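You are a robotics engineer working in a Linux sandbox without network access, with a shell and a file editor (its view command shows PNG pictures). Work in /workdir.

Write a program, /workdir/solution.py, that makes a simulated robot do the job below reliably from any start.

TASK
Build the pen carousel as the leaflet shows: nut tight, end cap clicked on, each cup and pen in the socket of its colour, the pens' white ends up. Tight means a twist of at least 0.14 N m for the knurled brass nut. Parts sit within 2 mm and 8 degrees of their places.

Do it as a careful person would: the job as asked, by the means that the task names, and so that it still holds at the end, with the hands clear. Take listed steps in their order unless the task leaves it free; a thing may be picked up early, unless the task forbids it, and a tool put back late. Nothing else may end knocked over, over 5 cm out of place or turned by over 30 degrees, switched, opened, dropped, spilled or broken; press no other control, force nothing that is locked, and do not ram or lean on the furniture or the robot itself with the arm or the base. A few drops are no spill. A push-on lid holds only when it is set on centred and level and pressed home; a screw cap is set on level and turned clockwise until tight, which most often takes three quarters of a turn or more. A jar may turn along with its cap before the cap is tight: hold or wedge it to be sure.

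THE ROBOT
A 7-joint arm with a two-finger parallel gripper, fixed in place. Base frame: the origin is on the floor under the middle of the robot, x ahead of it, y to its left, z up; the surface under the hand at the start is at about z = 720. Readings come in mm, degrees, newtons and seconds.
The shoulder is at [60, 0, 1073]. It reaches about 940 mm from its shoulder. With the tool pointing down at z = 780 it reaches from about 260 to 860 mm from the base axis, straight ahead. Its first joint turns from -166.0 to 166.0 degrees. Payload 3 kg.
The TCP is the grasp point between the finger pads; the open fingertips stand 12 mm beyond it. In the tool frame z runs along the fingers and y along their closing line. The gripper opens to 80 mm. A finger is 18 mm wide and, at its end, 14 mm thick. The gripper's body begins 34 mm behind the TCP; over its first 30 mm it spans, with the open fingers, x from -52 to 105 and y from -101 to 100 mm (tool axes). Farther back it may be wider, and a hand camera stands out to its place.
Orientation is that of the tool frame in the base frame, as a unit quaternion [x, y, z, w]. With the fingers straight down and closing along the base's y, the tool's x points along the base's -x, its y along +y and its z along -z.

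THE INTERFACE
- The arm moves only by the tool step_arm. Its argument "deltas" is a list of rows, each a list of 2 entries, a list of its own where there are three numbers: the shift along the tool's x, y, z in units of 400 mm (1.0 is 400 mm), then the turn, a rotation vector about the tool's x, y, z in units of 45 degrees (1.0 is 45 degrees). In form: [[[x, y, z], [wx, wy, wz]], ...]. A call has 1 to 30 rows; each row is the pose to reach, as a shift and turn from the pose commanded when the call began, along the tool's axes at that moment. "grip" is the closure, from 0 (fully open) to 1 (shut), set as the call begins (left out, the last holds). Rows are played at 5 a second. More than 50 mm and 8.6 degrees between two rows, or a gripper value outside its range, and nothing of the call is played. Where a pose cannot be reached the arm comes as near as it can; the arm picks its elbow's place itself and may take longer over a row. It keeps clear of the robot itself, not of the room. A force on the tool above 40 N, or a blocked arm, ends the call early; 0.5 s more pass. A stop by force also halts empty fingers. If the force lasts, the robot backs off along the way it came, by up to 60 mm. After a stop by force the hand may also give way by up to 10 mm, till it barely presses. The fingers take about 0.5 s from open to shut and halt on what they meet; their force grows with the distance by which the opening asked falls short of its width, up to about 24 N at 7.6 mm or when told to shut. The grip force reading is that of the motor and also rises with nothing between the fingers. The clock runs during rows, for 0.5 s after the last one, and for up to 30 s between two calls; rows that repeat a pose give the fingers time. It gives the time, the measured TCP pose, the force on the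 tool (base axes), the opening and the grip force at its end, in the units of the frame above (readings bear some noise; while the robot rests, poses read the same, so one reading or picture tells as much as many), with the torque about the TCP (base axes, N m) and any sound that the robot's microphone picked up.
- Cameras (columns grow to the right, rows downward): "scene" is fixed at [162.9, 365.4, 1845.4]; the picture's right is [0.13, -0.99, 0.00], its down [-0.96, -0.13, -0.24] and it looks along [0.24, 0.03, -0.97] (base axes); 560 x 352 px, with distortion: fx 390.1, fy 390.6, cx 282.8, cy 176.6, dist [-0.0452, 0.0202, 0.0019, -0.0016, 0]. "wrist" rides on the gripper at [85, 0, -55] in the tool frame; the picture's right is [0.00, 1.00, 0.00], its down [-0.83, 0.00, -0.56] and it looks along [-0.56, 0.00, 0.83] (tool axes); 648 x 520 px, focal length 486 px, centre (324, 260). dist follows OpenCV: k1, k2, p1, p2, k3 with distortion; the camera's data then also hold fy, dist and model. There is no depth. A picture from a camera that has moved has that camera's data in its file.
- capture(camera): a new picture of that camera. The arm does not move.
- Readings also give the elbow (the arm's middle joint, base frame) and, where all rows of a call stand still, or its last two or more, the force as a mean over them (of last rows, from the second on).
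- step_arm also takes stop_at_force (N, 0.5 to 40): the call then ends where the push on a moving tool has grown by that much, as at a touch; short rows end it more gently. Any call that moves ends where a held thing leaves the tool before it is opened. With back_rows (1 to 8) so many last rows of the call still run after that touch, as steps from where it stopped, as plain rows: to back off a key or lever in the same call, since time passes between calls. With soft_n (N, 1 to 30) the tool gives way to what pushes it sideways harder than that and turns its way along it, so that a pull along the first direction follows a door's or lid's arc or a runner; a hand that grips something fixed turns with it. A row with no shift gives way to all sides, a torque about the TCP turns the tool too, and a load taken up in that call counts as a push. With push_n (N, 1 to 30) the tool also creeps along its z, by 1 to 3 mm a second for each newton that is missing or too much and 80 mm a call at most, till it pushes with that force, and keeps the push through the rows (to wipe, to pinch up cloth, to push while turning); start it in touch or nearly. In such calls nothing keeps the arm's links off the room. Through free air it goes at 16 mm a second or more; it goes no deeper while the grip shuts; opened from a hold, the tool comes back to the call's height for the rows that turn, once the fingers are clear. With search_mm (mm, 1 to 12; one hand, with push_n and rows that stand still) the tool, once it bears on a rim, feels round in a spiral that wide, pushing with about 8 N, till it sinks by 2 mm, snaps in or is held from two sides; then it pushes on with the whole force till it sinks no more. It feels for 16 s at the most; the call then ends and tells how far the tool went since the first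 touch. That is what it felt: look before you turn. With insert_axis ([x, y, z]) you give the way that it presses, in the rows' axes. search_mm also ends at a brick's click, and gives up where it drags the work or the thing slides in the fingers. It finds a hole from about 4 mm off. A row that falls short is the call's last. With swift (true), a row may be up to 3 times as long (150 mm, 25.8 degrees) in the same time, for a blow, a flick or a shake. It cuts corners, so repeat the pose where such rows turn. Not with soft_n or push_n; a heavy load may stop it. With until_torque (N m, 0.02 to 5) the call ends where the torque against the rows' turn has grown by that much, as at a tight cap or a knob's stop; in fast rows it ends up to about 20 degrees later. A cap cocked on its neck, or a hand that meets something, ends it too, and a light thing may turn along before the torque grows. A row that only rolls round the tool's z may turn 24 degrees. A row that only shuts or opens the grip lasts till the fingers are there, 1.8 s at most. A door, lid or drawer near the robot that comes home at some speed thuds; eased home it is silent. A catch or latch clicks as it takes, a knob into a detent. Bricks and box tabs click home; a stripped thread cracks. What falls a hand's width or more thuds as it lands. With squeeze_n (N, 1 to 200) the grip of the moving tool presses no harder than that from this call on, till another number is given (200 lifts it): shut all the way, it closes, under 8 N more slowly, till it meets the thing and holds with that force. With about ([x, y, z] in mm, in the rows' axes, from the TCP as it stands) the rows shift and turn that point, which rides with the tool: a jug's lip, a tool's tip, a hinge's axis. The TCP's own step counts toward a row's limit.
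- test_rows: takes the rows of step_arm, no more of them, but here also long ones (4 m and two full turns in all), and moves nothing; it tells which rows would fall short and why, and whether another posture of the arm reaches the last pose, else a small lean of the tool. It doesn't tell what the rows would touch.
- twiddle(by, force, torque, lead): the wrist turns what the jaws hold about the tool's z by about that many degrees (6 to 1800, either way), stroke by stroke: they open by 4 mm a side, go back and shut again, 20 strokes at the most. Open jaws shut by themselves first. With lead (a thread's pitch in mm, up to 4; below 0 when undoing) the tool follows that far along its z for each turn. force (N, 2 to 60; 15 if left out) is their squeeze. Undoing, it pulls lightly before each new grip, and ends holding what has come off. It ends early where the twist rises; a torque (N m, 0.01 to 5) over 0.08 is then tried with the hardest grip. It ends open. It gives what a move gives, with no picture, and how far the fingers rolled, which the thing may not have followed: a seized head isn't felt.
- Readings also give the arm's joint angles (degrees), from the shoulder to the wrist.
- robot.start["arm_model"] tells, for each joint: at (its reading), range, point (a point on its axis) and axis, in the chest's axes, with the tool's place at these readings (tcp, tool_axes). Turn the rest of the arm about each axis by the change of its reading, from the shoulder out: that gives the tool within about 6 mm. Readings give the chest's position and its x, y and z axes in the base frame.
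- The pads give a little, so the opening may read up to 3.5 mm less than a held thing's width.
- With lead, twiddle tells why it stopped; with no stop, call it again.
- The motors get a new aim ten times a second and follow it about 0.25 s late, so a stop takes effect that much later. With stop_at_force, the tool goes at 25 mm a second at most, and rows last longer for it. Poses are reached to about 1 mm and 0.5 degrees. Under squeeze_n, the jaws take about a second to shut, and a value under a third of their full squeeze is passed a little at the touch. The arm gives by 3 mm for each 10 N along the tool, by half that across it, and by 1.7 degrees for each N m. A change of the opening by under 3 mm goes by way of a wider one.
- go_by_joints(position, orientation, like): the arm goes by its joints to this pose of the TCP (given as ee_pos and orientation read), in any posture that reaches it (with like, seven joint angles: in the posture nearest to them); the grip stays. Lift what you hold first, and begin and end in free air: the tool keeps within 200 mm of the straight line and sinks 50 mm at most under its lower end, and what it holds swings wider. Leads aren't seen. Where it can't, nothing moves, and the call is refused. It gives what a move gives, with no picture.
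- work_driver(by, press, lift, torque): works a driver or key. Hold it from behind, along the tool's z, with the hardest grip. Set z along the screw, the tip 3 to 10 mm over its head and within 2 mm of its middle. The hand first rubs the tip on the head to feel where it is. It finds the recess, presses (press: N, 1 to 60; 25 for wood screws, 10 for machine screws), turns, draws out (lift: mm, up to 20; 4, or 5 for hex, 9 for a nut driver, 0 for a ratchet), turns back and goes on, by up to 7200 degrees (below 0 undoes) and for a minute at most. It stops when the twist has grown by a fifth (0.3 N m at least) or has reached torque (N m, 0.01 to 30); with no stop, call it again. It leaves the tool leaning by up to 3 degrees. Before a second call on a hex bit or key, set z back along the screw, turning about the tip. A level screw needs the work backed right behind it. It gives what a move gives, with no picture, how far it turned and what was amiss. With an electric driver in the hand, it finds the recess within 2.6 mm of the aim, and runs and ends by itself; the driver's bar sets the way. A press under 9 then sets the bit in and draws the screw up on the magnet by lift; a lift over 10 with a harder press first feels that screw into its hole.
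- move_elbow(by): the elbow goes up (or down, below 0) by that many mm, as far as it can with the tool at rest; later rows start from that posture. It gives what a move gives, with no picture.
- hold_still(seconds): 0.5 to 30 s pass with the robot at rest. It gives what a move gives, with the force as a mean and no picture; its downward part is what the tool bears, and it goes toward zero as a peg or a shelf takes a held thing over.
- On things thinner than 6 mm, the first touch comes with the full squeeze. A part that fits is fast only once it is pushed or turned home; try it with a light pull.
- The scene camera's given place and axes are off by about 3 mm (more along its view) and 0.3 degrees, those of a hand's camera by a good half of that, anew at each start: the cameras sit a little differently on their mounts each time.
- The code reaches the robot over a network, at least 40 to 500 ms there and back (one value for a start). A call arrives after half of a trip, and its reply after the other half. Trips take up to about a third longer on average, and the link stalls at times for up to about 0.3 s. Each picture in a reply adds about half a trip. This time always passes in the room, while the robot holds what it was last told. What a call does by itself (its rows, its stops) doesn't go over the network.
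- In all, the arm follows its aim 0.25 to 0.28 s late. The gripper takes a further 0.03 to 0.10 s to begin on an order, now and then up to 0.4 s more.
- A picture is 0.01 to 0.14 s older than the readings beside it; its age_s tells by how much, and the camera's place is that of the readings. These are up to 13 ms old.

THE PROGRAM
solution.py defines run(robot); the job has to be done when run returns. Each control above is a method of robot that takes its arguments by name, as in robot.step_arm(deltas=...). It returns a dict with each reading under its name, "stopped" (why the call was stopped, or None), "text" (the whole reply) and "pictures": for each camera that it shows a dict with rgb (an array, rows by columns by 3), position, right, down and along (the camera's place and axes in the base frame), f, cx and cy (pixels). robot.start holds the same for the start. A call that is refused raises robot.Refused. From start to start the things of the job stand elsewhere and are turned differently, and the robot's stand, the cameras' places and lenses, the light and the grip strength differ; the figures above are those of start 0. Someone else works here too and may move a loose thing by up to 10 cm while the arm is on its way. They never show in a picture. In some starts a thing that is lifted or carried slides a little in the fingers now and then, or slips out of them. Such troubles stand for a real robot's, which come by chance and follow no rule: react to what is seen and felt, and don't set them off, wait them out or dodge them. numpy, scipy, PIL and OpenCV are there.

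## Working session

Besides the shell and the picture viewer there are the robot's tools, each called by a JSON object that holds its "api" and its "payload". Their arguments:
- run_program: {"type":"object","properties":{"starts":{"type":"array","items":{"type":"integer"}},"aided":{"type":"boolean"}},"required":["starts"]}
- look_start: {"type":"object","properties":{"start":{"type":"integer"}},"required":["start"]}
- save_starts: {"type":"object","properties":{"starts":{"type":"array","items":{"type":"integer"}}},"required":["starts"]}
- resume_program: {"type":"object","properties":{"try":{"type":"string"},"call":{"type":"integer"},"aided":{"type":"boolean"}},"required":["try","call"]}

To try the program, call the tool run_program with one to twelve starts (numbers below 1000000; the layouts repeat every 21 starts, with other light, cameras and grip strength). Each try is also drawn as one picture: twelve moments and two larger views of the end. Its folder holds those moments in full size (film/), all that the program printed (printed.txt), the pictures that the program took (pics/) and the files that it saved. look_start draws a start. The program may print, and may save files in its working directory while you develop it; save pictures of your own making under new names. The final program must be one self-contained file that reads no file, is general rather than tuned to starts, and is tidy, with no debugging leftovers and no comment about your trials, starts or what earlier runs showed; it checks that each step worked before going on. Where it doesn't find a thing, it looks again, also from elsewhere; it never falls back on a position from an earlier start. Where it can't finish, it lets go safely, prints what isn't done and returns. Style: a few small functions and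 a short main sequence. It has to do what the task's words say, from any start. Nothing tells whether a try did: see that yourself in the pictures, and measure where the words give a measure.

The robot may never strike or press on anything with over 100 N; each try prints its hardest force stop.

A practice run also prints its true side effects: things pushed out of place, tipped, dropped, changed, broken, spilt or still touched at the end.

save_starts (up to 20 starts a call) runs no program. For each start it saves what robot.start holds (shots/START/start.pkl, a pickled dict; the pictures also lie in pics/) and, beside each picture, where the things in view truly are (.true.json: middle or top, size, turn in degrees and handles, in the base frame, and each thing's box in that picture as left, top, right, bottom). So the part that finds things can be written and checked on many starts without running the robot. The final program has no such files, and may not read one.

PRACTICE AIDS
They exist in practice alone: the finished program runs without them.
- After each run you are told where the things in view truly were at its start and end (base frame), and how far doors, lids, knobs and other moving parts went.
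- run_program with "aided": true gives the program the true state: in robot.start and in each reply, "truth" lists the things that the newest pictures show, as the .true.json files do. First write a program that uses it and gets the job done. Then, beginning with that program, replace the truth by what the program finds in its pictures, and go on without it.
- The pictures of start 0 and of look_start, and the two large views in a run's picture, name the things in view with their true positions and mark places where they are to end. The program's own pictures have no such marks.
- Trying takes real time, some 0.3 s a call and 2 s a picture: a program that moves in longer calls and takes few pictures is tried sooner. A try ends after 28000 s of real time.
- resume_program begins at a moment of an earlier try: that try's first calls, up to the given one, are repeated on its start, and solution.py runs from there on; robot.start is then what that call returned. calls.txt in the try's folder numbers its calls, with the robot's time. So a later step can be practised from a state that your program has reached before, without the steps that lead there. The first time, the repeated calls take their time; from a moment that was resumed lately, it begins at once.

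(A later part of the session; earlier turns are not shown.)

```bash
cd /workdir; cat src/c_arm.py src/d_bench.py
```

```text
# ---------------------------------------------------------------- the hand among the things

FINGERS_DOWN = pose(turn=180 * Y)
FINGERTIP = 12.3        # beyond the TCP
PALM = 34.0             # behind the TCP
FLANGE = 210.0          # behind the TCP, level with the wrist
WRIST_OFFSET = 88.0
FOREARM_RADIUS = 53.0
STRETCHES = (195.0, 711.0)      # from the shoulder to the wrist
ROLLS = (-100.0, 205.0)
HAND = np.vstack([box_points(box, 7.0) for box in (
    ((-23, -103, -75), (23, 103, -PALM)), ((-27, -103, -115), (27, 103, -75)),      # body
    ((-53, -17, -80), (-27, 17, -42)),                                              # box on its side
    ((76, -14, -82), (108, 14, -48)), ((27, -6, -98), (55, 6, -78)), ((55, -6, -88), (76, 6, -68)),  # camera
    ((-36, -91, -150), (36, -30, -110)))]                                           # cuff
    + [45 * heading(angle) - z * Z for angle in range(0, 360, 10) for z in range(106, 200, 10)])


def tool_pose(position, yaw, tilt=0.0):
    """Fingers down. Yaw 0 has the camera on the -x side; a positive tilt lifts the camera's side."""
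    return pose(position, yaw * Z) @ pose(turn=tilt * Y) @ FINGERS_DOWN


def azimuth(position):
    return angle_of(position - SHOULDER)


def roll_of(tool):
    """The wrist's turn: 0 with the camera toward the robot."""
    return wrap(angle_of(tool[:, 1]) - 90 - azimuth(tool[:3, 3]) - 45) + 45


def wrist_of(tool):
    axis = tool[:3, 2]
    flange = tool[:3, 3] - FLANGE * axis
    inward = SHOULDER - flange - axis * ((SHOULDER - flange) @ axis)
    return flange + WRIST_OFFSET * inward / np.linalg.norm(inward)


def forearm_of(tool):
    """The middles of the balls that make up the wrist and the forearm, which bulges to the left."""
    wrist, flange = wrist_of(tool), tool[:3, 3] - FLANGE * tool[:3, 2]
    left = np.cross(tool[:3, 2], wrist - flange) / WRIST_OFFSET
    spine = [wrist + share * (SHOULDER - wrist) for share in np.linspace(0, 0.3, 10)]
    return np.array([p + side * left for p in spine for side in range(-20, 111, 26)] + [(wrist + flange) / 2, flange])


def stretch(tool):
    return np.linalg.norm(wrist_of(tool) - SHOULDER)


def path(start, end):
    """Poses from start to end, a row apart and eased at both ends, that turn the wrist the way its range allows."""
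    ends = []
    for tool in (start, end):
        yaw = azimuth(tool[:3, 3]) + roll_of(tool)
        lean = Rotation.from_matrix((pose(turn=-yaw * Z) @ tool @ FINGERS_DOWN)[:3, :3]).as_rotvec(degrees=True)
        ends.append(np.r_[tool[:3, 3], yaw, lean])
    change = ends[1] - ends[0]
    row = np.arange(int(max(np.linalg.norm(change[:3]) / 40, np.linalg.norm(change[3:]) / 8) + 2.7))
    pace = np.minimum(1, np.minimum((row + 1) / 2, (len(row) - row - 0.5) / 2.5))
    least = min(350, *(np.hypot(*(e[:2] - SHOULDER[:2])) for e in ends))
    poses = []
    for state in ends[0] + np.outer(pace.cumsum() / pace.sum(), change):
        out = state[:2] - SHOULDER[:2]
        state[:2] += out * max(0, least / np.hypot(*out) - 1)
        poses.append(pose(state[:3], state[3] * Z) @ pose(turn=state[4:]) @ FINGERS_DOWN)
    return poses


class Obstacles:
    """Upright cylinders, and convex solids given as a frame and the planes that bound them in it."""

    def __init__(self, columns, solids):
        self.columns, self.solids = np.array(columns).reshape(-1, 5), solids

    def gap(self, points):
        """The least distance of the points from anything, if they come straight down to their places."""
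        low, high = points.min(0) - 90, points.max(0) + 90
        x, y, radius, _, top = self.columns.T
        near = (x + radius > low[0]) & (x - radius < high[0]) & (y + radius > low[1]) & (y - radius < high[1])
        x, y, radius, _, top = self.columns[near & (top > low[2])].T
        beside = np.hypot(points[:, :1] - x, points[:, 1:2] - y) - radius
        gaps = [np.hypot(np.maximum(beside, 0), np.maximum(points[:, 2:] - top, 0)).min(initial=90)]
        for frame, planes in self.solids:
            local = apply(np.linalg.inv(frame), points)
            gaps.append((local @ planes[:, :3].T - planes[:, 3]).max(1).min())
        return min(gaps)

    def room(self, points):
        """The same, with the table counted in."""
        return min(self.gap(points), points[:, 2].min() - TABLE)

    def clearance(self, tool, opening):
        """The least gap that the hand, its fingers and the forearm leave."""
        hand = apply(tool, HAND)
        fingers = apply(tool, np.vstack([box_points(box, 6.0) for box in finger_boxes(opening)]))
        if fingers[:, 2].min() < TABLE + 1:
            return 0.0
        return min(self.room(hand), self.gap(fingers), self.room(forearm_of(tool)) - FOREARM_RADIUS)


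def ranked(tools, obstacles, opening, lift=0.0, roll=0.0):
    """The tool poses in reach, best first, each with its clearance. They must also be in reach when lifted."""
    scored = []
    for tool in tools:
        near, *_, far = sorted(stretch(raised(tool, by)) for by in (0, lift / 2, lift))
        tilt = lean_of(-tool[:3, 2])
        if STRETCHES[0] < near and far < STRETCHES[1] and ROLLS[0] < roll_of(tool) < ROLLS[1] and tilt < 55:
            clearance = obstacles.clearance(tool, opening)
            cost = (-4 * min(clearance, 4) - min(clearance, 12) + 0.3 * tilt + 0.2 * max(0, far - 680, 220 - near)
                    + 0.01 * abs(roll_of(tool) - roll) + 0.05 * max(0, abs(roll_of(tool) - 45) - 120))
            scored.append((cost, clearance, tool))
    return [(clearance, tool) for _, clearance, tool in sorted(scored, key=lambda entry: entry[0])]


# ---------------------------------------------------------------- the arm

class Trouble(Exception):
    """A step didn't go as it should."""


def turn_between(a, b):
    return Rotation.from_matrix(a[:3, :3].T @ b[:3, :3]).as_rotvec(degrees=True)


def alike(a, b):
    return np.linalg.norm(a[:3, 3] - b[:3, 3]) < 15 and np.linalg.norm(turn_between(a, b)) < 14


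class Arm:
    """Moves the tool. Rows count from the commanded pose, the aim, which the readings only scatter round."""

    def __init__(self, robot):
        self.robot = robot
        self.bias, self.pairs = np.zeros(3), []
        self.clicked = False    # whether the last sound of a catch was that of its taking
        self.read(robot.start)
        self.optics = Optics(np.linalg.inv(camera_pose(robot.start["pictures"]["wrist"])) @ self.tool)

    @property
    def position(self):
        return self.tool[:3, 3]

    def read(self, reply, aim=None):
        """Takes in a reply. Without an aim, or far from it, the measured pose becomes the aim."""
        self.tool = pose(reply["ee_pos"] - self.bias, Rotation.from_quat(reply["orientation"]).as_rotvec(degrees=True))
        self.opening, self.elbow = reply["gripper_width"], np.array(reply["elbow"])
        self.aim = self.tool
        if aim is not None:
            error = self.position - aim[:3, 3]
            if np.linalg.norm(error) < 5 and np.linalg.norm(turn_between(aim, self.tool)) < 1:
                self.aim = pose(0.2 * np.clip(error, -1, 1)) @ aim
        for sound in re.findall(r"\b(snap|click|pop)", str(reply.get("heard"))):
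            self.clicked = sound != "pop"
        if "left the tool" in str(reply.get("stopped")):
            raise Trouble("it slipped out of the fingers")
        return reply

    def rows(self, poses):
        rows, last = [], np.zeros(3)
        for p in poses:
            turn = turn_between(self.aim, p)
            if np.linalg.norm(turn - last) > 180:
                turn -= 360 * turn / np.linalg.norm(turn)
            rows.append([(apply(np.linalg.inv(self.aim), p[:3, 3]) / 400).tolist(), (turn / 45).tolist()])
            last = turn
        return rows

    def step(self, poses, **options):
        reply, aim = self.robot.step_arm(deltas=self.rows(poses), **options), poses[-1]
        if "leant on" in reply["text"] and aim[2, 3] < self.aim[2, 3]:
            self.read(reply)
            self.rise_to(self.aim[2, 3] + 30)
            raise Trouble("the arm touched something")
        if "on the row's line" in str(reply["stopped"]):
            way = aim[:3, 3] - self.aim[:3, 3]
            aim = pose(way * (way @ (reply["ee_pos"] - self.bias - aim[:3, 3])) / (way @ way + 1e-9)) @ aim
        elif reply["stopped"] or "push_n" in options:
            aim = None
        return self.read(reply, aim)

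    def reaches(self, poses):
        picked = poses[::-1][::len(poses) // 30 + 1][::-1]
        return not self.robot.test_rows(deltas=self.rows(picked)).get("would fall short")

    def follow(self, poses, opening=None):
        """Moves through free air."""
        options = {} if opening is None else {"grip": float(np.clip(1 - opening / 80, 0, 1))}
        for first in range(0, len(poses), 21):
            reply = self.step(poses[first:first + 21], **options)
            if reply["stopped"]:
                raise Trouble(f"the arm was stopped: {reply['stopped']}")

    def move(self, tool, opening=None):
        self.follow(path(self.aim, tool), opening)

    def lift_elbow(self):
        """Brings an elbow that has wandered sideways back over the arm."""
        if abs((self.elbow - SHOULDER) @ heading(azimuth(wrist_of(self.tool)) + 90)) > 30:
            self.read(self.robot.move_elbow(by=150), self.aim)

    def rise_to(self, height):
        if height > self.aim[2, 3] + 0.5:
            self.move(raised(self.aim, height - self.aim[2, 3]))

    def feel(self, position, step, force):
        """Goes straight to a position in short rows. True if it got there without the push growing by that force."""
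        way = position - self.aim[:3, 3]
        shares = np.linspace(0, 1, int(np.linalg.norm(way) / step) + 2)[1:]
        poses = [pose(way * share) @ self.aim for share in shares]
        return not any(self.step(poses[first:first + 30], stop_at_force=force)["stopped"]
                       for first in range(0, len(poses), 30))

    def push(self, force, rows=2, **options):
        """Presses straight down."""
        return self.step([self.aim] * rows, push_n=force, insert_axis=(-self.aim[2, :3]).tolist(), **options)

    def grip(self, opening):
        self.follow([self.aim], opening)

    def look(self):
        view = View(self.robot.capture(camera="wrist")["pictures"]["wrist"], self.opening, self.optics)
        self.pairs.append((view.nominal, self.position + self.bias))
        return view

    def learn_bias(self):
        """Tells the constant error of the position readings from the camera's offset, by the pictures so far."""
        terms = np.vstack([np.c_[camera[:3, :3], np.eye(3)] for camera, _ in self.pairs] + [0.3 * np.eye(3, 6, 3)])
        gaps = np.concatenate([reading - camera[:3, 3] for camera, reading in self.pairs] + [np.zeros(3)])
        self.optics.to_tool[:3, 3], bias = np.linalg.lstsq(terms, gaps, rcond=None)[0].reshape(2, 3)
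        self.tool, self.aim = (pose(self.bias - bias) @ tool for tool in (self.tool, self.aim))
        self.bias = bias


# ---------------------------------------------------------------- the bench: where things are

ON_TABLE = (3, 3, 0, 0, 0, 0)           # spreads of a thing that stays level
TURNING = (3, 3, 0, 0, 0, 3)
IN_FINGERS = (2, 0.5, 2, 0.7, 2, 3)     # along and about the tool's axes
ON_MOUNT = (3, 3, 3, 0.3, 0.3, 0.3)
GOOD = 0.45                             # agreement of a part's edges with pictures that show it
SURE = 0.55                             # score of a sighting that can be trusted
ARCS = ((520, 12), (630, 20), (400, 0))  # for looking over the table: radius, and the camera's pitch outward


def is_sure(part, score):
    return score > SURE * (0.6 if part.kind == "turntable" else 1)


class Bench:
    """What is known about the things on the table, and the ways of finding it out."""

    def __init__(self, arm):
        self.arm = arm
        self.parts = [Part(kind, colour) for kind in SHAPES for colour in (COLOURS if kind in ("cup", "pen") else [""])]
        self.foot, self.turntable, self.ring = self.of_kind("foot", "turntable", "ring")
        self.foot.fitted = True
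        self.held, self.in_tool, self.span, self.failed_grips = None, None, 0.0, []
        self.solids, self.holes, self.edges = {}, [], np.array([(0, 0, -np.inf)])

    def of_kind(self, *kinds):
        return [part for kind in kinds for part in self.parts if part.kind == kind]

    def others(self, *parts):
        return [part for part in self.parts if part not in parts and part.pose is not None]

    def columns(self, *without):
        return [column for part in self.others(self.held, *without) for column in part.columns() + part.sockets()]

    def obstacles(self, *without):
        return Obstacles(self.columns(*without), list(self.solids.values()))

    # ------------------------------------------------------------ looking

    def look(self):
        view = self.arm.look()
        if self.held:
            self.held.pose = view.tool @ self.in_tool
        return view

    def travel(self, tool, opening=None):
        """Goes to a pose over the top of everything."""
        arm, obstacles = self.arm, self.obstacles()
        load = np.zeros((1, 3))
        if self.held:
            radius, height = self.held.shape.radius + 20, self.held.shape.height
            load = apply(self.in_tool, box_points(((-radius, -radius, 0), (radius, radius, height)), 12))
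        for height in np.arange(max(arm.aim[2, 3], tool[2, 3]), 1200, 10):
            up, over = (raised(t, height - t[2, 3]) for t in (arm.aim, tool))
            if all(obstacles.clearance(t, 80) > 20 and obstacles.room(apply(t, load)) > 12
                   for t in [up] + path(up, over)):
                break
        arm.rise_to(up[2, 3])
        arm.move(over, opening)
        arm.lift_elbow()
        if over[2, 3] > tool[2, 3] + 0.5:
            arm.move(tool)

    def sweep(self, radius, pitch, azimuths):
        """Pictures from high over the table, on an arc round the robot."""
        if abs(azimuths[0] - azimuth(self.arm.position)) > abs(azimuths[-1] - azimuth(self.arm.position)):
            azimuths = azimuths[::-1]
        self.arm.rise_to(1100)
        views = []
        for angle in azimuths:
            tool = tool_pose(SHOULDER + radius * heading(angle) + 70 * Z, angle, 34 - pitch)
            self.arm.move(tool, None if self.held else 80)
            self.arm.lift_elbow()
            views.append(self.look())
        return views

    def look_round(self, place, top):
        """Close pictures of a place from four sides, with the hand kept over a height."""
        angle, views, obstacles = azimuth(place), [], self.obstacles()
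        spot = SHOULDER + heading(angle) * np.clip(np.hypot(*(place - SHOULDER)[:2]), 330, 740)
        for roll, height in ((-90, 112), (0, 47), (90, 112), (180, 47)):
            tool = tool_pose((*spot[:2], max(top, TABLE + 68) + height), angle + roll)
            while obstacles.clearance(tool, 80) < 20:
                tool = raised(tool, 10)
            self.travel(tool)
            views.append(self.look())
        return views

    # ------------------------------------------------------------ the first survey

    def survey(self):
        """Finds all the parts, the pens' block and the leaflet."""
        views = self.sweep(480, 8, np.arange(-35, 106, 28))
        self.arm.optics.balance(views)
        middle = 35 if self.identify(views, [self.foot]) else azimuth(self.foot.place)
        views += self.sweep(630, 20, middle + np.arange(-55, 56, 22))
        missing = self.identify(views, self.parts)
        for radius, pitch, offset in ((400, 0, 0), (560, 10, 10), (650, 14, -10)):
            if missing:
                views += self.sweep(radius, pitch, middle + offset + np.arange(-72, 73, 18))
                missing = self.identify(views, missing)
        if missing:
            raise Trouble("can't find: " + ", ".join(part.name for part in missing))
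        self.edges = find_table(views, self.foot.place)
        self.map_leaflet(views)
        self.map_block()
        self.calibrate(views)
        self.arm.learn_bias()
        for part in self.others(self.turntable):
            refine(views, [part], part.pose, ON_TABLE, self.others(part), (3, 2))
        self.map_block()

    def identify(self, views, parts):
        """Stands the parts where the views agree best; returns those that weren't seen clearly."""
        for part in parts:
            part.pose = None
        for kind in SHAPES:
            group = [part for part in parts if part.kind == kind]
            seen = [view.everywhere(group) for view in views if group]
            for part in group:
                found = np.array([s for one in seen for s in one[part] if self.is_free(part, s[1:])] + [(0, 0, 0)])
                together = np.linalg.norm(found[:, None, 1:] - found[:, 1:], axis=2) < 7
                found = found[together[(together @ found[:, 0] ** 3).argmax()]]
                if is_sure(part, found[:, 0].max()):
                    self.stand(views, part, np.average(found[:, 1:], 0, found[:, 0] ** 3))
        pens = [part for part in parts if part.kind == "pen"]
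        if pens and (any(pen.pose is None for pen in pens) or not self.sort_pens(views, pens)):
            for pen in pens:
                pen.pose = None
        return [part for part in parts if part.pose is None]

    def stand(self, views, part, xy):
        """Stands a part at a place, turned as the pictures show it."""
        part.pose = pose((*xy, part.rest))
        if part.shape.flat:
            orient(views, part, self.others(part) if part is self.ring else ())
        if part is self.turntable:
            refine(views, [part], part.pose, TURNING)

    def sort_pens(self, views, pens):
        """Pens are found by their white ends; this gives each place the pen of the colour seen there."""
        hues = np.array([[pen_hue(views, pen, self.others(pen))] for pen in pens])
        errors = abs(wrap(hues - [PEN_HUES[pen.colour] for pen in pens]))
        places, owners = linear_sum_assignment(errors ** 2)
        for owner, place in zip(owners, [pen.pose for pen in pens]):
            pens[owner].pose = place
        return errors[places, owners].max() < 25

    def inland(self, points):
        """How far the points are from the table's edges; 0 for those off it or behind the leaflet."""
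        points = np.atleast_2d(points)[:, :2]
        distance = -(points @ self.edges[:, :2].T + self.edges[:, 2]).max(1)
        if "leaflet" in self.solids:
            frame = self.solids["leaflet"][0]
            behind, along = ((points - frame[:2, 3]) @ frame[:2, :2]).T
            distance[(behind > 0) & (abs(along) < LEAFLET_WIDTH / 2)] = 0
        return np.maximum(distance, 0)

    def is_free(self, part, xy):
        """Whether the part could be standing there: on the table, and not inside another one."""
        return self.inland(xy)[0] > 0 and all(
            np.linalg.norm(other.place[:2] - xy) > other.shape.radius + part.shape.radius - 20 * other.fitted
            for other in self.others(part, self.held) if not (part.fitted and other.fitted))

    def map_leaflet(self, views):
        score, frame = find_leaflet(views, self.foot.place)
        if score > 0.8:
            lean, half = np.radians(23), LEAFLET_WIDTH / 2 + 6
            self.solids["leaflet"] = frame, np.array([(-np.cos(lean), 0, np.sin(lean), 4), (1, 0, 0, 220),
                                                      (0, 1, 0, half), (0, -1, 0, half), (0, 0, 1, 272)])

    def map_block(self):
        """Places the block round the pens, which all stand in it."""
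        self.holes = np.array([pen.place[:2] for pen in self.of_kind("pen")], np.float32)
        centre, size, angle = cv2.minAreaRect(self.holes)
        a, b = np.array(size) / 2 + 25
        self.solids["block"] = pose((*centre, TABLE), angle * Z), np.array(
            [(1, 0, 0, a), (-1, 0, 0, a), (0, 1, 0, b), (0, -1, 0, b), (0, 0, 1, BLOCK_HEIGHT)])

    def calibrate(self, far_views):
        """Learns how the camera sits, from pictures of the turntable taken with the wrist turned all round."""
        turntable, optics = self.turntable, self.arm.optics
        others = self.others(turntable)
        refine(far_views, [turntable], turntable.pose, TURNING, others, mount_spread=ON_MOUNT)
        first = optics.mount
        for _ in range(3):
            views = self.look_round(turntable.place, turntable.top)
            refine(views + far_views, [turntable], turntable.pose, TURNING, others, (8, 5, 3, 2, 1.5), ON_MOUNT)
            if min(agreement([view], [turntable], others) for view in views) > 0.7:
                return
            optics.mount = first
            far_views = self.search(turntable)
        raise Trouble("can't calibrate the camera")

    # ------------------------------------------------------------ finding a part again

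    def revise(self, views, parts):
        """Finds standing parts anew; those that don't show keep their places. True if all showed."""
        before = {part: part.pose for part in parts}
        missing = self.identify(views, parts)
        for part in missing:
            part.pose = before[part]
        if not missing and len(parts) == len(COLOURS):
            self.map_block()
        return not missing

    def revise_moved(self, views, lost):
        """Looks for the waiting parts that these pictures should show and don't. True if the lost one shows."""
        waiting = [part for part in self.others(self.held) if part is lost or (part.standing and not part.fitted)]
        moved = [part for part in waiting if part is not lost
                 and sum(view.shows(part.middle[None], self.columns(part))[0] for view in views) > 1
                 and agreement(views, [part], self.others(part)) < 0.15]
        pens, found = [part for part in waiting if part.kind == "pen"], False
        for part in moved + [lost]:
            found = self.revise(views, pens if part in pens else [part])
        return found

    def search(self, part):
        """Looks all over the table for a part that isn't where it was, or has fallen."""
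        last, near, views = part.pose, part.middle, []
        for reach, (radius, pitch) in zip((200, 350, 500), ARCS):
            views += self.sweep(radius, pitch, azimuth(near) + np.linspace(-0.15, 0.15, int(reach / 50)) * reach)
            if self.revise_moved(views, part) and (part.fitted or self.examine(part)):
                return views
            for score, part.pose in [] if part.fitted else self.guesses(views, part, near, reach)[:2]:
                if score > 0.25 and self.examine(part):
                    return views
            part.pose = last
        raise Trouble(f"can't find the {part.name}")

    def guesses(self, views, part, place, reach):
        """Poses that a part may have come to near a place, each with its agreement, the best first."""
        found, others = [], self.others(part)
        if part.kind not in ("cup", "pen"):
            found += [spot[None] for spot in perches(views, part, place, reach) if self.inland(spot)[0]][:3]
        if part.shape.skin:
            columns = self.columns(part)
            if part.kind == "sleeve":
                columns += [(*hole, 35, TABLE, TABLE + BLOCK_HEIGHT) for hole in self.holes]
            found += [cloud for cloud in clouds(views, part.tint(part.shape.skin), place, reach, columns,
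                                                lambda points: self.inland(points) > 0.7 * (points[:, 2] - TABLE))
                      if len(cloud) > 15][:3]
        return sorted((fit_to_cloud(views, part, cloud, others) for cloud in found), key=lambda fit: -fit[0])

    def examine(self, part):
        """Looks closely at where a part should be and measures it, however it lies. False if it isn't there."""
        place, views = part.middle, self.look_round(part.middle, part.top)
        fits = [(settle(views, part, self.others(part)) + 0.03, part.pose)]
        if fits[0][0] < 0.8:
            fits += self.guesses(views, part, place, 100)
        score, part.pose = max(fits, key=lambda fit: fit[0])
        return score > GOOD + 0.05

    # ------------------------------------------------------------ measuring at close range

    def measure(self, part, view):
        """Brings a loose part's place up to date. False if the picture doesn't show it there."""
        others, before = self.others(part), part.pose
        refine([view], [part], pose(part.middle), TURNING if part.shape.flat or not part.upright else ON_TABLE, others)
        if agreement([view], [part], others) > GOOD:
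            return True
        part.pose = before
        return False

    def locate(self, part, view):
        """The same for a part that may have been moved some way."""
        if part.kind == "pen" and part.standing:
            hue = pen_hue([view], part, self.others(part))
            return abs(wrap(hue - PEN_HUES[part.colour])) < 30 and self.measure(part, view)
        if part.standing and part is not self.turntable:
            found = [s for s in sightings(view, [part], part.place, 125)[part] if self.is_free(part, s[1:])]
            if found and is_sure(part, found[0][0]):
                self.stand([view], part, found[0][1:])
        return self.measure(part, view)

    @property
    def base(self):
        """The fitted part by which the carousel is measured."""
        return self.turntable if self.turntable.fitted else self.foot

    def fitted_poses(self):
        return {part: part.pose for part in self.parts if part.fitted}

    def carry_along(self, before):
        """Moves the fitted parts from these poses in the way that the base has moved."""
        motion = self.base.pose @ np.linalg.inv(before[self.base])
        for part, first in before.items():
            part.pose = motion @ first

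    def measure_carousel(self, views):
        """Brings the place of the foot and the turn of the turntable up to date. False if they don't show there."""
        base, before = self.base, self.fitted_poses()
        body = [base] if base is self.turntable else list(before)
        others = self.others(*body)
        if sum(len(visible_outline(body, view, others)[0]) for view in views) < 20:
            return True
        if base is self.turntable and agreement(views, body, others) < GOOD:
            base.pose = base.pose @ pose(turn=socket_turn(views, base, [self.held] * bool(self.held)) * Z)
            self.carry_along(before)
        refine(views, body, base.pose, TURNING if base is self.turntable else ON_TABLE, others)
        seen = agreement(views, body, others) > GOOD
        if not seen:
            base.pose = before[base]
        self.carry_along(before)
        return seen

    def find_carousel(self):
        """Makes sure where the carousel is."""
        self.travel(tool_pose((*self.base.place[:2], TABLE + 330), azimuth(self.base.place) + 45))
        if not self.measure_carousel([self.look()]):
            before = self.fitted_poses()
            self.search(self.base)
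            self.carry_along(before)

    def measure_held(self, view):
        """Brings the held part's place in the fingers up to date. False if it doesn't show there."""
        part, tool, others, fits = self.held, view.tool, self.others(self.held), []
        slides = (np.arange(-8, 8.1), 0, np.arange(-4, 14), 0, np.arange(-15, 15.1, 1.5), 0)
        for slid in (False, True):
            part.pose = tool @ self.in_tool
            if slid:
                scan([view], [part], tool, slides, others, 2)
                if part is self.ring:
                    orient([view], part, others)
            refine([view], [part], tool, IN_FINGERS[:5] + (IN_FINGERS[5] * part.shape.flat,), others, (6, 4, 2.5, 2))
            fits.append((agreement([view], [part], others) - 0.06 * slid, part.pose))
        score, part.pose = max(fits, key=lambda fit: fit[0])
        if score > GOOD:
            self.in_tool = np.linalg.inv(tool) @ part.pose
        return score > GOOD
```

```bash
cd /workdir; cat src/e_job.py src/z_dev.py
```

```text
# ---------------------------------------------------------------- handling the parts

SPINDLE_TOP = TABLE + SHAPES["foot"].height
TILTS = (0, -5, 5, -9, 9, -12, 12, -15, 15, -20, 20, 27, 35)


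def grip_at(point, floor, yaw, tilt):
    """The tool pose that grips at a point, or as little over it as keeps the fingertips off a floor."""
    lean = np.radians(abs(tilt))
    return tool_pose((*point[:2], max(point[2], floor + 1.6 + FINGERTIP * np.cos(lean) + 10 * np.sin(lean))), yaw, tilt)


def off_table(tool):
    """The tool pose, raised if need be so that the fingertips stay off the table."""
    lowest = min(apply(tool, box_points(box))[:, 2].min() for box in finger_boxes(40))
    return raised(tool, max(0, TABLE + 1.2 - lowest))


def top_grips(part):
    """Grips over the top of a part that is more or less upright. One that sits on something may be gripped higher."""
    shape, yaws = part.shape, np.arange(30, 390, 60 if part.kind == "turntable" else 7.5)
    tools = [part.pose @ grip_at(shape.hold * Z, shape.ledge, yaw, tilt) for tilt in TILTS for yaw in yaws]
    return [raised(tool, by) for tool in tools for by in ((0,) if part.standing else (0, 3)) if abs(tool[2, 1]) < 0.21]


def lying_grip(part, along, turn, tilt, higher=0.0):
    point = part.place + along * part.axis + higher * Z
    return grip_at(point, max(TABLE, point[2] - part.shape.radius), angle_of(part.axis) + turn, tilt)


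def righting_grips(part):
    """Grips from which a fallen part can be brought upright, with the least slant between it and the hand first."""
    along = min(part.shape.hold, part.shape.height - 2, 124) or part.shape.height / 2
    tilts = [lean_of(part.axis) - slant for slant in (0, 10, 20, 30, 40, 43, 46)]
    return [lying_grip(part, along, 0, tilt) for tilt in tilts if -20 <= tilt <= 51]


def shifting_grips(part):
    """Grips by which a fallen part can be laid elsewhere, or laid on its side if it is upside down."""
    shape = part.shape
    if lean_of(part.axis) > 160:
        return [lying_grip(part, 1, turn, -40) for turn in range(0, 360, 10)]
    return [lying_grip(part, share * shape.height, turn, tilt) for share in (0.5, 0.35, 0.65, 0.2, 0.8, 0.08, 0.92)
            for turn in (0, 180) for tilt in (0, -15, 15, 30)]


def end_grips(part):
    """Grips by the two ends, for a cup or the sleeve on its side."""
    if part.kind not in ("cup", "sleeve") or abs(part.axis[2]) > 0.2:
        return []
    return [lying_grip(part, part.shape.height / 2, turn, tilt, part.shape.radius / 2)
            for turn in (90, -90) for tilt in (0, -15, 15, 30)]


def as_gripped(part, tool):
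    """A part's pose in the tool's frame once the pads have centred it and set it square to themselves."""
    in_tool = np.linalg.inv(tool) @ part.pose
    by_ends = abs(in_tool[1, 2]) > 0.7
    square = in_tool[:3, 2] * ((0, 1, 0) if by_ends else (1, 0, 1))
    in_tool = pose(turn=np.degrees(np.cross(in_tool[:3, 2], square / np.linalg.norm(square)))) @ in_tool
    in_tool[1, 3] -= apply(in_tool, part.shape.height / 2 * Z)[1]
    if by_ends or part.shape.flat:
        return in_tool
    return in_tool @ pose(turn=(angle_of(in_tool[1, :3]) - 90) * Z)


class Handler(Bench):
    """Picks parts up, sets them down and puts them into their places."""

    def grips(self, part, obstacles):
        """Ways to grip a part where it is, best first, each with its clearance."""
        opening = part.shape.width + 12
        if lean_of(part.axis) < 25 or part.shape.flat:
            return ranked(top_grips(part), obstacles, opening, 160, 20)
        righting = [choice for tool in righting_grips(part) for choice in ranked([tool], obstacles, opening, 160)]
        return ([choice for choice in righting if choice[0] > 5]
                + ranked(shifting_grips(part), obstacles, opening, 160, 45)
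                + ranked(end_grips(part), obstacles, part.shape.height + 12, 160, 45))

    def first_in_reach(self, choices, lift):
        """The first of the ranked tool poses that the arm can come down to, or None."""
        refused = []
        for clearance, tool in choices:
            if clearance > 1.5 and not any(alike(tool, other) for other in refused):
                above = raised(tool, lift)
                if self.arm.reaches(path(self.arm.aim, above) + path(above, tool)):
                    return tool
                refused.append(tool)
        return None

    def pick(self, part):
        """Looks for the part and grips it."""
        arm, lift = self.arm, 70 if part.kind == "pen" and part.upright else 145
        for _ in range(4):
            expected = part.pose
            choices = self.grips(part, self.obstacles(part))
            choices.sort(key=lambda choice: sum(alike(choice[1], failed) for failed in self.failed_grips))
            tool = self.first_in_reach(choices, lift)
            if tool is None:
                raise Trouble("no room for the hand to grip it")
            self.travel(raised(tool, lift), 80)
            if not self.locate(part, self.look()):
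                raise Trouble("it isn't where it was")
            if np.linalg.norm(part.place - expected[:3, 3]) < 5:
                self.failed_grips.append(tool)
                near = max(part.top + FINGERTIP + 14 - tool[2, 3], 15)
                arm.move(raised(follow_part(tool, expected, part), near), part.span(tool) + 12)
                if not self.measure(part, self.look()):
                    raise Trouble("it isn't where it was")
                self.take(part, follow_part(tool, expected, part))
                self.failed_grips.pop()
                return
        raise Trouble("it keeps moving")

    def take(self, part, tool):
        """Goes down round the part and shuts the fingers on it."""
        arm, position = self.arm, tool[:3, 3]
        arm.move(raised(tool, arm.aim[2, 3] - position[2] - 6))
        if not arm.feel(position + 3 * Z, 3, 8):
            raise Trouble("something is in the fingers' way")
        arm.feel(position, 1, 5)
        arm.grip(0)
        self.held, self.in_tool = part, as_gripped(part, arm.tool)
        self.span = part.span(tool)
        self.check_hold()

    def holds(self):
        return self.held and abs(self.arm.opening - self.span) < 4.5

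    def check_hold(self):
        if not self.holds():
            raise Trouble("it isn't between the fingers")

    def let_go(self):
        part, self.held = self.held, None
        part.pose = self.arm.tool @ self.in_tool
        self.arm.grip(self.span + 10)

    def enter(self, home, rise, lowest):
        """Lowers the held part into an opening, feeling for it if need be. True if it went as deep as it should.

        With the TCP at home the part is seated, and so much higher it meets the opening.
        """
        arm, inside = self.arm, home[2] + rise - 3.5
        arm.feel(home + (rise + 3) * Z, 1, 7)
        if not arm.feel(home + max(rise - 7, 0) * Z, 0.7, 7) and arm.position[2] > inside:
            arm.push(8, search_mm=3)
            home = np.r_[arm.position[:2], home[2]]
        if arm.position[2] > inside:
            return False
        if arm.position[2] > lowest + 8:
            arm.feel(np.r_[home[:2], lowest + 5], 3, 9)
        if arm.position[2] > lowest + 2.5 or rise > 10:
            arm.feel(np.r_[home[:2], lowest], 0.8, 5)
        return arm.position[2] < lowest + 3.5

    # ------------------------------------------------------------ setting down

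    def free_spots(self):
        """Places on the table in easy reach, the nearest first."""
        spots = np.array([SHOULDER + out * heading(angle) for out in range(380, 701, 25) for angle in range(-60, 130, 3)])
        spots = spots[self.inland(spots) > 50, :2]
        return sorted(spots, key=lambda spot: np.linalg.norm(spot - self.arm.position[:2]))

    def has_room(self, model, room):
        """Whether a part could rest so with this much room to the table's edge, the carousel and everything else."""
        radius, height = 0.8 * model.shape.radius, model.shape.height
        points = apply(model.pose, box_points(((-radius, -radius, 0), (radius, radius, height)), 20))
        points[:, 2] = TABLE
        columns = self.columns() + [(*self.foot.place[:2], 155, TABLE, TABLE + 1)]
        return min(Obstacles(columns, list(self.solids.values())).gap(points), self.inland(points).min()) > room

    def standing_rests(self):
        """Groups of poses in which the held part can stand: on the table, or for a pen in its block."""
        part = self.held
        if part.kind == "pen":
            spots = [hole for hole in self.holes if all(np.hypot(*(q.place[:2] - hole)) > 15 for q in self.others(part))]
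        else:
            spots = [spot for spot in self.free_spots() if self.has_room(Part(part.kind, pose=pose((*spot, TABLE))), 55)]
        for spot in spots[:60]:
            yield [pose((*spot, part.rest), turn * Z) for turn in range(0, 360, 15)]

    def lying_rests(self):
        """Groups of poses in which the held part can lie so that it can be brought upright from there."""
        model, obstacles = Part(self.held.kind), self.obstacles()
        for spot in self.free_spots():
            for roll in (90, 60, 120, 30, 150, 0, -30, -60, 180):
                model.lay((*spot, TABLE + model.shape.radius), heading(azimuth(np.r_[spot, 0]) + roll))
                if self.has_room(model, 35) and any(
                        gap > 5 for gap, _ in ranked(righting_grips(model), obstacles, model.shape.width + 12, 160)):
                    yield [model.pose, model.pose @ pose(turn=180 * Z)]

    def put_down(self):
        """Leaves the held part on a free spot: upright if the grip allows, or else on its side."""
        part, arm, obstacles = self.held, self.arm, self.obstacles()
        for rests in itertools.chain(self.standing_rests(), self.lying_rests()):
            tools = [rest @ np.linalg.inv(self.in_tool) for rest in rests]
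            choices = ranked([off_table(tool) for tool in tools], obstacles, self.span + 10, 160, roll_of(arm.aim))
            tool = self.first_in_reach([choice for choice in choices if choice[0] > 2.5], 160)
            if tool is not None and self.lower_to(tool):
                self.let_go()
                part.pose = min(rests, key=lambda rest: np.linalg.norm(rest - part.pose))
                return arm.rise_to(max(TABLE + 175, part.top + 50))
        raise Trouble("no free spot to put it down")

    def lower_to(self, tool):
        part, arm = self.held, self.arm
        if part.kind == "pen" and lean_of((tool @ self.in_tool)[:3, 2]) < 45:
            rise = BLOCK_HEIGHT - 1 - PEN_IN_BLOCK
            self.travel(raised(tool, rise + 8))
            return self.enter(tool[:3, 3], rise, tool[2, 3] - 1)
        self.travel(raised(tool, 20))
        arm.feel(tool[:3, 3] - Z, 1.5, 4)
        return arm.position[2] < tool[2, 3] + 6

    # ------------------------------------------------------------ putting in place

    def goal(self, part):
        """The pose in which the part is to end."""
        frame = raised(self.base.pose, TABLE + part.shape.seat - self.base.place[2])
        if part.colour:
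            return frame @ pose(turn=60 * COLOURS.index(part.colour) * Z) @ pose((70 if part.kind == "cup" else 33) * X)
        return frame

    def tool_for(self, turn, height=0.0):
        """The tool pose that has the held part upright at a height over its place, turned by an angle."""
        return self.goal(self.held) @ pose(height * Z, turn * Z) @ np.linalg.inv(self.in_tool)

    def best_way(self, clear):
        """The turn of the held part that leaves the hand most room, and how far over its seat the hand must stop."""
        part, turns = self.held, np.arange(0, 360, 60 if self.held is self.ring else 7.5)
        obstacles = self.obstacles(*([] if part.colour else self.fitted_poses()))
        on_spindle = max(0, SPINDLE_TOP - PALM + 3.5 - self.tool_for(0)[2, 3])
        for short in {"pen": (0, 10, 20), "cup": (0,)}.get(part.kind, (on_spindle,)):
            tools = [self.tool_for(turn, short) for turn in turns]
            choices = ranked(tools, obstacles, self.span + 10, clear - short, roll_of(self.arm.aim))
            if part.kind == "cup":
                choices.sort(key=lambda choice: choice[0] < 3 or not self.sees_socket(choice[1]))
            tool = self.first_in_reach(choices, clear - short)
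            if tool is not None:
                return next(turn for turn, option in zip(turns, tools) if option is tool), short
        raise Trouble("no room for the hand to fit it")

    def sees_socket(self, tool):
        """Whether the camera is on the outer side of the cup, where the ring doesn't block its view."""
        return tool[:2, 0] @ (tool[:2, 3] - self.base.place[:2]) > 0

    def line_up(self):
        """Measures the held part and the carousel. Returns where the TCP must be for the part to be in its place."""
        part, view = self.held, self.look()
        self.check_hold()
        if not self.measure_held(view):
            raise Trouble("can't see it in the fingers")
        if not self.measure_carousel([view]):
            raise Trouble("can't see the carousel")
        return view.tool[:3, 3] + self.goal(part)[:3, 3] - part.place

    def insert(self):
        """Carries the held part to its place and lowers it as far as it goes."""
        part, arm = self.held, self.arm
        rise = part.shape.mouth - part.shape.seat
        clear = max(fitted.top for fitted in self.fitted_poses()) + 15 - TABLE - part.shape.seat
        turn, short = self.best_way(clear)
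        self.travel(self.tool_for(turn, clear))
        self.line_up()
        if np.linalg.norm(turn_between(arm.tool, self.tool_for(turn))) > 3:
            turn, short = self.best_way(clear)
        if np.linalg.norm(self.tool_for(turn, clear)[:3, 3] - arm.position) > 2.5:
            self.travel(self.tool_for(turn, clear))
        for _ in range(5):
            arm.move(self.tool_for(turn, rise + 6))
            home = self.line_up()
            if np.linalg.norm(turn_between(arm.tool, self.tool_for(turn))) < 1.2:
                if self.enter(home, rise, home[2] + short + {"nut": 6.5, "cap": 1.5}.get(part.kind, -1.5)):
                    return
                arm.rise_to(home[2] + rise + 6)
        raise Trouble("it won't go into its place")


def follow_part(tool, expected, part):
    """A tool pose that was chosen for a part's expected pose, moved to suit the measured one."""
    if part.upright and part.kind != "turntable":
        return pose(part.place - expected[:3, 3]) @ tool
    return part.pose @ np.linalg.inv(expected) @ tool


# ---------------------------------------------------------------- the job

class Job(Handler):
    def in_order(self):
        return self.of_kind("bearing", "turntable", "sleeve", "ring", "collar", "nut", "cap", "cup", "pen")

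    def make_room(self):
        """Sets aside the parts that the growing carousel would put out of the hand's reach."""
        x, y, _ = self.foot.place
        order = self.in_order()
        for index, part in enumerate(order):
            distance = np.hypot(*(part.place - self.foot.place)[:2])
            if part.kind in ("bearing", "turntable", "pen") or distance > 230:
                continue
            stack = [(99, 38), (45, 93), (15, 138)] + [(93, 73)] * (part.kind == "cup")
            columns = self.columns(*order[:index + 1]) + [(x, y, r, TABLE, TABLE + top) for r, top in stack]
            choices = self.grips(part, Obstacles(columns, list(self.solids.values())))
            if distance < 104 + part.shape.radius or not choices or choices[0][0] < 4:
                self.attempt(self.set_aside, part)

    def set_aside(self, part):
        if not self.held:
            self.pick(part)
        self.put_down()

    def pick_upright(self, part):
        """Picks the part up. A fallen one is set down and gripped anew till it can be fitted as it is held."""
        for _ in range(4):
            self.pick(part)
            if lean_of(-self.in_tool[:3, 2]) < (47 if part.kind in ("pen", "cap", "nut") else 36):
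                return
            self.put_down()
        raise Trouble("can't get it upright")

    def fit(self, part):
        """Takes a part to its place, makes it fast and checks it."""
        if not part.fitted:
            if not self.held:
                self.pick_upright(part)
            self.insert()
            if part.kind == "cap":
                self.press_home()
            self.let_go()
            self.mark_fitted(part)
        if part.kind == "nut":
            self.tighten(part)
        if part.kind == "cap" and not self.arm.clicked:
            self.press_top(part)
        self.arm.rise_to(max(TABLE + 185, self.arm.position[2] + 60))
        self.check(part, [self.look()])

    def mark_fitted(self, part):
        goal = self.goal(part)
        part.pose, part.fitted = goal @ pose(turn=(angle_of(part.pose[:, 0]) - angle_of(goal[:, 0])) * Z), True

    def over_spindle(self, height, opening):
        """Brings the fingers round or over the spindle's top."""
        tool = tool_pose((*self.base.place[:2], height), azimuth(self.base.place) + 45)
        self.arm.rise_to(height + 25)
        self.travel(raised(tool, 25), opening)
        return tool

    def tighten(self, nut):
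        arm = self.arm
        arm.move(self.over_spindle(TABLE + nut.shape.seat + 9 + FINGERTIP, nut.shape.width + 10))
        for _ in range(6):
            if "rose to the torque" in arm.read(arm.robot.twiddle(by=1800, force=15, torque=0.18, lead=1.25))["text"]:
                return
        raise Trouble("it doesn't get tight")

    def press_home(self):
        """Presses down harder and harder till the cap clicks, then eases off."""
        self.arm.clicked = False
        for force in (6, 10, 13, 16, 20):
            if not self.arm.clicked:
                self.arm.push(force, 8)
        self.arm.push(2, 8)

    def press_top(self, cap):
        """Presses the cap on with the tips of the shut fingers."""
        tool = self.over_spindle(cap.top + FINGERTIP, 0)
        self.arm.feel(tool[:3, 3] - 2 * Z, 1, 3)
        self.press_home()
        if not self.arm.clicked:
            cap.fitted = False
            raise Trouble("it doesn't click on")

    def is_seated(self, part):
        goal = self.goal(part)
        return np.linalg.norm(part.place - goal[:3, 3]) < 2.5 and lean_of(part.axis) < 6

    def check(self, part, views):
        """Makes sure that a part that has been fitted is in its place."""
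        self.measure_carousel(views)
        others = self.others(part)
        spread = ANYHOW if len(views) > 1 else (0.5, 0.5, 3, 0.5, 0.5, 3 * part.shape.flat)
        refine(views, [part], part.pose, spread, others)
        seated = agreement(views, [part], others) > GOOD and self.is_seated(part)
        if part.kind == "pen":
            seated = seated and white_end_shows(views, part)
        if not seated:
            self.mark_fitted(part)
            seated = self.examine(part) and self.is_seated(part)
        if seated or part.kind == "nut":
            self.mark_fitted(part)
        else:
            part.fitted = False
        if not seated:
            raise Trouble("it doesn't sit in its place")

    def recover(self, part):
        """Frees the hand after trouble and finds out how things stand."""
        if self.held and not self.holds():
            self.let_go()
        if self.held and (part.kind != "pen" or lean_of(-self.in_tool[:3, 2]) > 15):
            self.put_down()
        if not self.held and not part.fitted:
            self.search(part)
            if self.is_seated(part):
                self.mark_fitted(part)
        self.find_carousel()

    def attempt(self, step, part, tries=8):
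        """Runs a step for a part, and again after trouble. True if it worked in the end."""
        for count in range(tries):
            try:
                if count:
                    self.recover(part)
                step(part)
                return True
            except (Trouble, self.arm.robot.Refused) as trouble:
                print(f"{part.name}: {trouble}")
        self.free_hand()
        return False

    def free_hand(self):
        """Leaves what the hand holds on the table or, failing that, where it is."""
        try:
            if self.holds():
                self.put_down()
        except (Trouble, self.arm.robot.Refused) as trouble:
            print(f"{self.held.name if self.held else 'hand'}: {trouble}")
        if self.held:
            self.arm.feel(np.r_[self.arm.position[:2], TABLE + FINGERTIP], 5, 5)
            self.let_go()
        self.arm.rise_to(TABLE + 300)

    def inspect(self):
        """Looks the carousel over from all round, and fits again what is amiss."""
        views = self.look_round(self.base.place, max(part.top for part in self.fitted_poses()))
        for part in self.of_kind("cap", "cup", "pen"):
            try:
                if part.fitted:
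                    self.check(part, views)
            except Trouble as trouble:
                print(f"{part.name}: {trouble}")
            if not part.fitted or (part.kind == "cap" and not self.arm.clicked):
                part.fitted = self.attempt(self.fit, part)
                views = self.look_round(self.base.place, max(part.top for part in self.fitted_poses()))

    def build(self):
        """Fits the parts in order. Without a part of the stack on the spindle, the rest can't follow."""
        for part in self.in_order():
            if not self.attempt(self.fit, part):
                part.fitted = False
                if part.kind not in ("cap", "cup", "pen"):
                    raise Trouble(f"the {part.name} isn't fitted")


def run(robot):
    job = Job(Arm(robot))
    try:
        job.survey()
        job.make_room()
        job.build()
        job.inspect()
        job.arm.rise_to(TABLE + 300)
    except (Trouble, robot.Refused) as trouble:
        print("Stopped:", trouble)
    left = [part.name for part in job.in_order() if not part.fitted]
    print("Not fitted: " + ", ".join(left) if left else "The carousel is built.")


# ---- development logging
import pickle, time, traceback, functools
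np.set_printoptions(suppress=True)
class Spy:
    def __init__(s, robot): s.r = robot; s.start = robot.start; s.Refused = robot.Refused; s.n = 0; s.depth = 0; s.clock = 0; s.f = open('log.txt', 'w'); s.calls = []
    def say(s, t): s.f.write(f"{s.n:4d} {' ' * s.depth}{t}\n"); s.f.flush()
    def __getattr__(s, name):
        def call(**kw):
            r = getattr(s.r, name)(**kw); s.n += 1
            s.calls.append((name, kw, {k: v for k, v in r.items() if k not in ('pictures', 'truth')}))
            if name == 'capture':
                s.say('PIC')
                for o in r.get('truth') or []:
                    w = o['name'].split(); TRUTH[(w[0] + ' ' if w[-1] in ('cup', 'pen') else '') + w[-1]] = o
            elif name == 'test_rows': s.say('test ' + str(r.get('would fall short'))[:150])
            else:
                s.clock = r['clock']
                known = ('clock', 'ee_pos', 'orientation', 'ft_force', 'ft_torque', 'gripper_width', 'gripper_force', 'joint angles', 'elbow', 'chest position', 'chest axes', 'stops so far', "joints allow a turn about the tool's z of", 'truth', 'mean force')
                extra = '|'.join(l for l in r['text'].split('\n') if l.split(':')[0] not in known).replace("the force on the tool changed by as much as was asked; the commanded pose now lies on the row's line, as far along as the tool got", 'touch')[:300]
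                s.say(f". {name[:4]}{len(kw.get('deltas', []))} { {k: np.round(v, 2).tolist() for k, v in kw.items() if k != 'deltas'} or ''} {r['ee_pos']} F{r['ft_force']} w{r['gripper_width']} j{r['joint angles'][2]:.0f} {extra}")
            return r
        return call
SPY = None
TRUTH = {}
def brief(v):
    if isinstance(v, Part): return v.name + (str(v.place.round(1)) + '%.1f/%.1f' % (angle_of(v.pose[:, 0]), lean_of(v.axis)) if v.pose is not None else '')
    if isinstance(v, np.ndarray) and v.shape == (4, 4): return f"{v[:3, 3].round(1)}roll{roll_of(v):.0f}tilt{np.degrees(np.arcsin(v[2, 0])):.1f}"
    if isinstance(v, (list, tuple)): return '[' + ','.join(brief(x) for x in v[:3]) + ']'
    if isinstance(v, (float, np.floating)): return '%.2f' % v
    return str(v) if isinstance(v, (int, bool, str, np.bool_)) or v is None else ''
def traced(f, enter=False):
    @functools.wraps(f)
    def g(*a, **k):
        if enter: SPY.say(f"> {f.__name__} {' '.join(brief(x) for x in a)} t={SPY.clock:.0f}")
        SPY.depth += 1
        try: r = f(*a, **k)
        except Exception as e:
            SPY.say(f"! {f.__name__} {e!r}"); raise
        finally: SPY.depth -= 1
        more = ''
        if f.__name__ == 'measure_held': m = a[0].in_tool; more = f"in_tool {m[:3, 3].round(2)} axis {np.degrees(m[:2, 2]).round(1)}"
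        if f.__name__ == 'measure_carousel': more = brief(a[0].base)
        if f.__name__ in ('examine', 'search') and a[1].name in TRUTH: o = TRUTH[a[1].name]; more = f"middle {a[1].middle.round(1)} axis {a[1].axis.round(2)} TRUE {o['centre']} yaw {o['yaw']} tilt {o['tilt']}"
        if f.__name__ == 'survey': more = f"{a[0].arm.optics.mount.round(2)} bias {a[0].arm.bias.round(2)} cam {np.linalg.inv(a[0].arm.optics.to_tool)[:3, 3].round(2)}"
        if f.__name__ == 'first_in_reach': more = 'clear ' + str([round(float(c), 1) for c, t in a[1] if t is r or r is None][:3])
        SPY.say(f"< {f.__name__} {' '.join(brief(x) for x in a if isinstance(x, Part) )} = {brief(r)} {more} {AG or ''}"); AG.clear()
        return r
    return g
def state(job): return dict(holes=np.array(job.holes).tolist(), parts={p.name: (None if p.pose is None else p.pose.round(5).tolist(), p.fitted) for p in job.parts}, solids={k: [x.round(5).tolist() for x in v] for k, v in job.solids.items()}, gains=job.arm.optics.gains.tolist(), to_tool=job.arm.optics.to_tool.tolist(), mount=job.arm.optics.mount.tolist(), bias=job.arm.bias.tolist(), held=job.held and job.held.name, in_tool=None if job.in_tool is None else job.in_tool.tolist())
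STATES = {}
_look = Bench.look
def look(job):
    v = _look(job); STATES[SPY.n] = dict(state(job), truth=dict(TRUTH), tool=job.arm.tool.tolist(), opening=job.arm.opening); return v
Bench.look = look
_agreement = agreement
AG = []
def agreement(*a):
    r = _agreement(*a); AG.append(round(float(r), 2)); return r
for _c in (Bench, Handler, Job):
    for _n in 'identify calibrate locate measure measure_carousel measure_held first_in_reach take best_way sort_pens enter check revise_moved lower_to'.split():
        if _n in _c.__dict__: setattr(_c, _n, traced(_c.__dict__[_n]))
    for _n in 'survey search pick insert tighten press_home press_top fit set_aside put_down make_room inspect examine recover find_carousel free_hand'.split():
        if _n in _c.__dict__: setattr(_c, _n, traced(_c.__dict__[_n], True))
_run = run
def run(robot):
    global SPY
    SPY = Spy(robot)
    try: (globals().get('dev_run') or _run)(SPY)
    except Exception: print(traceback.format_exc()[-900:])
    print('calls', SPY.n, 'clock', SPY.clock, 'cpu', round(time.process_time()))
    pickle.dump((SPY.calls, STATES), open('calls.pkl', 'wb'))
```

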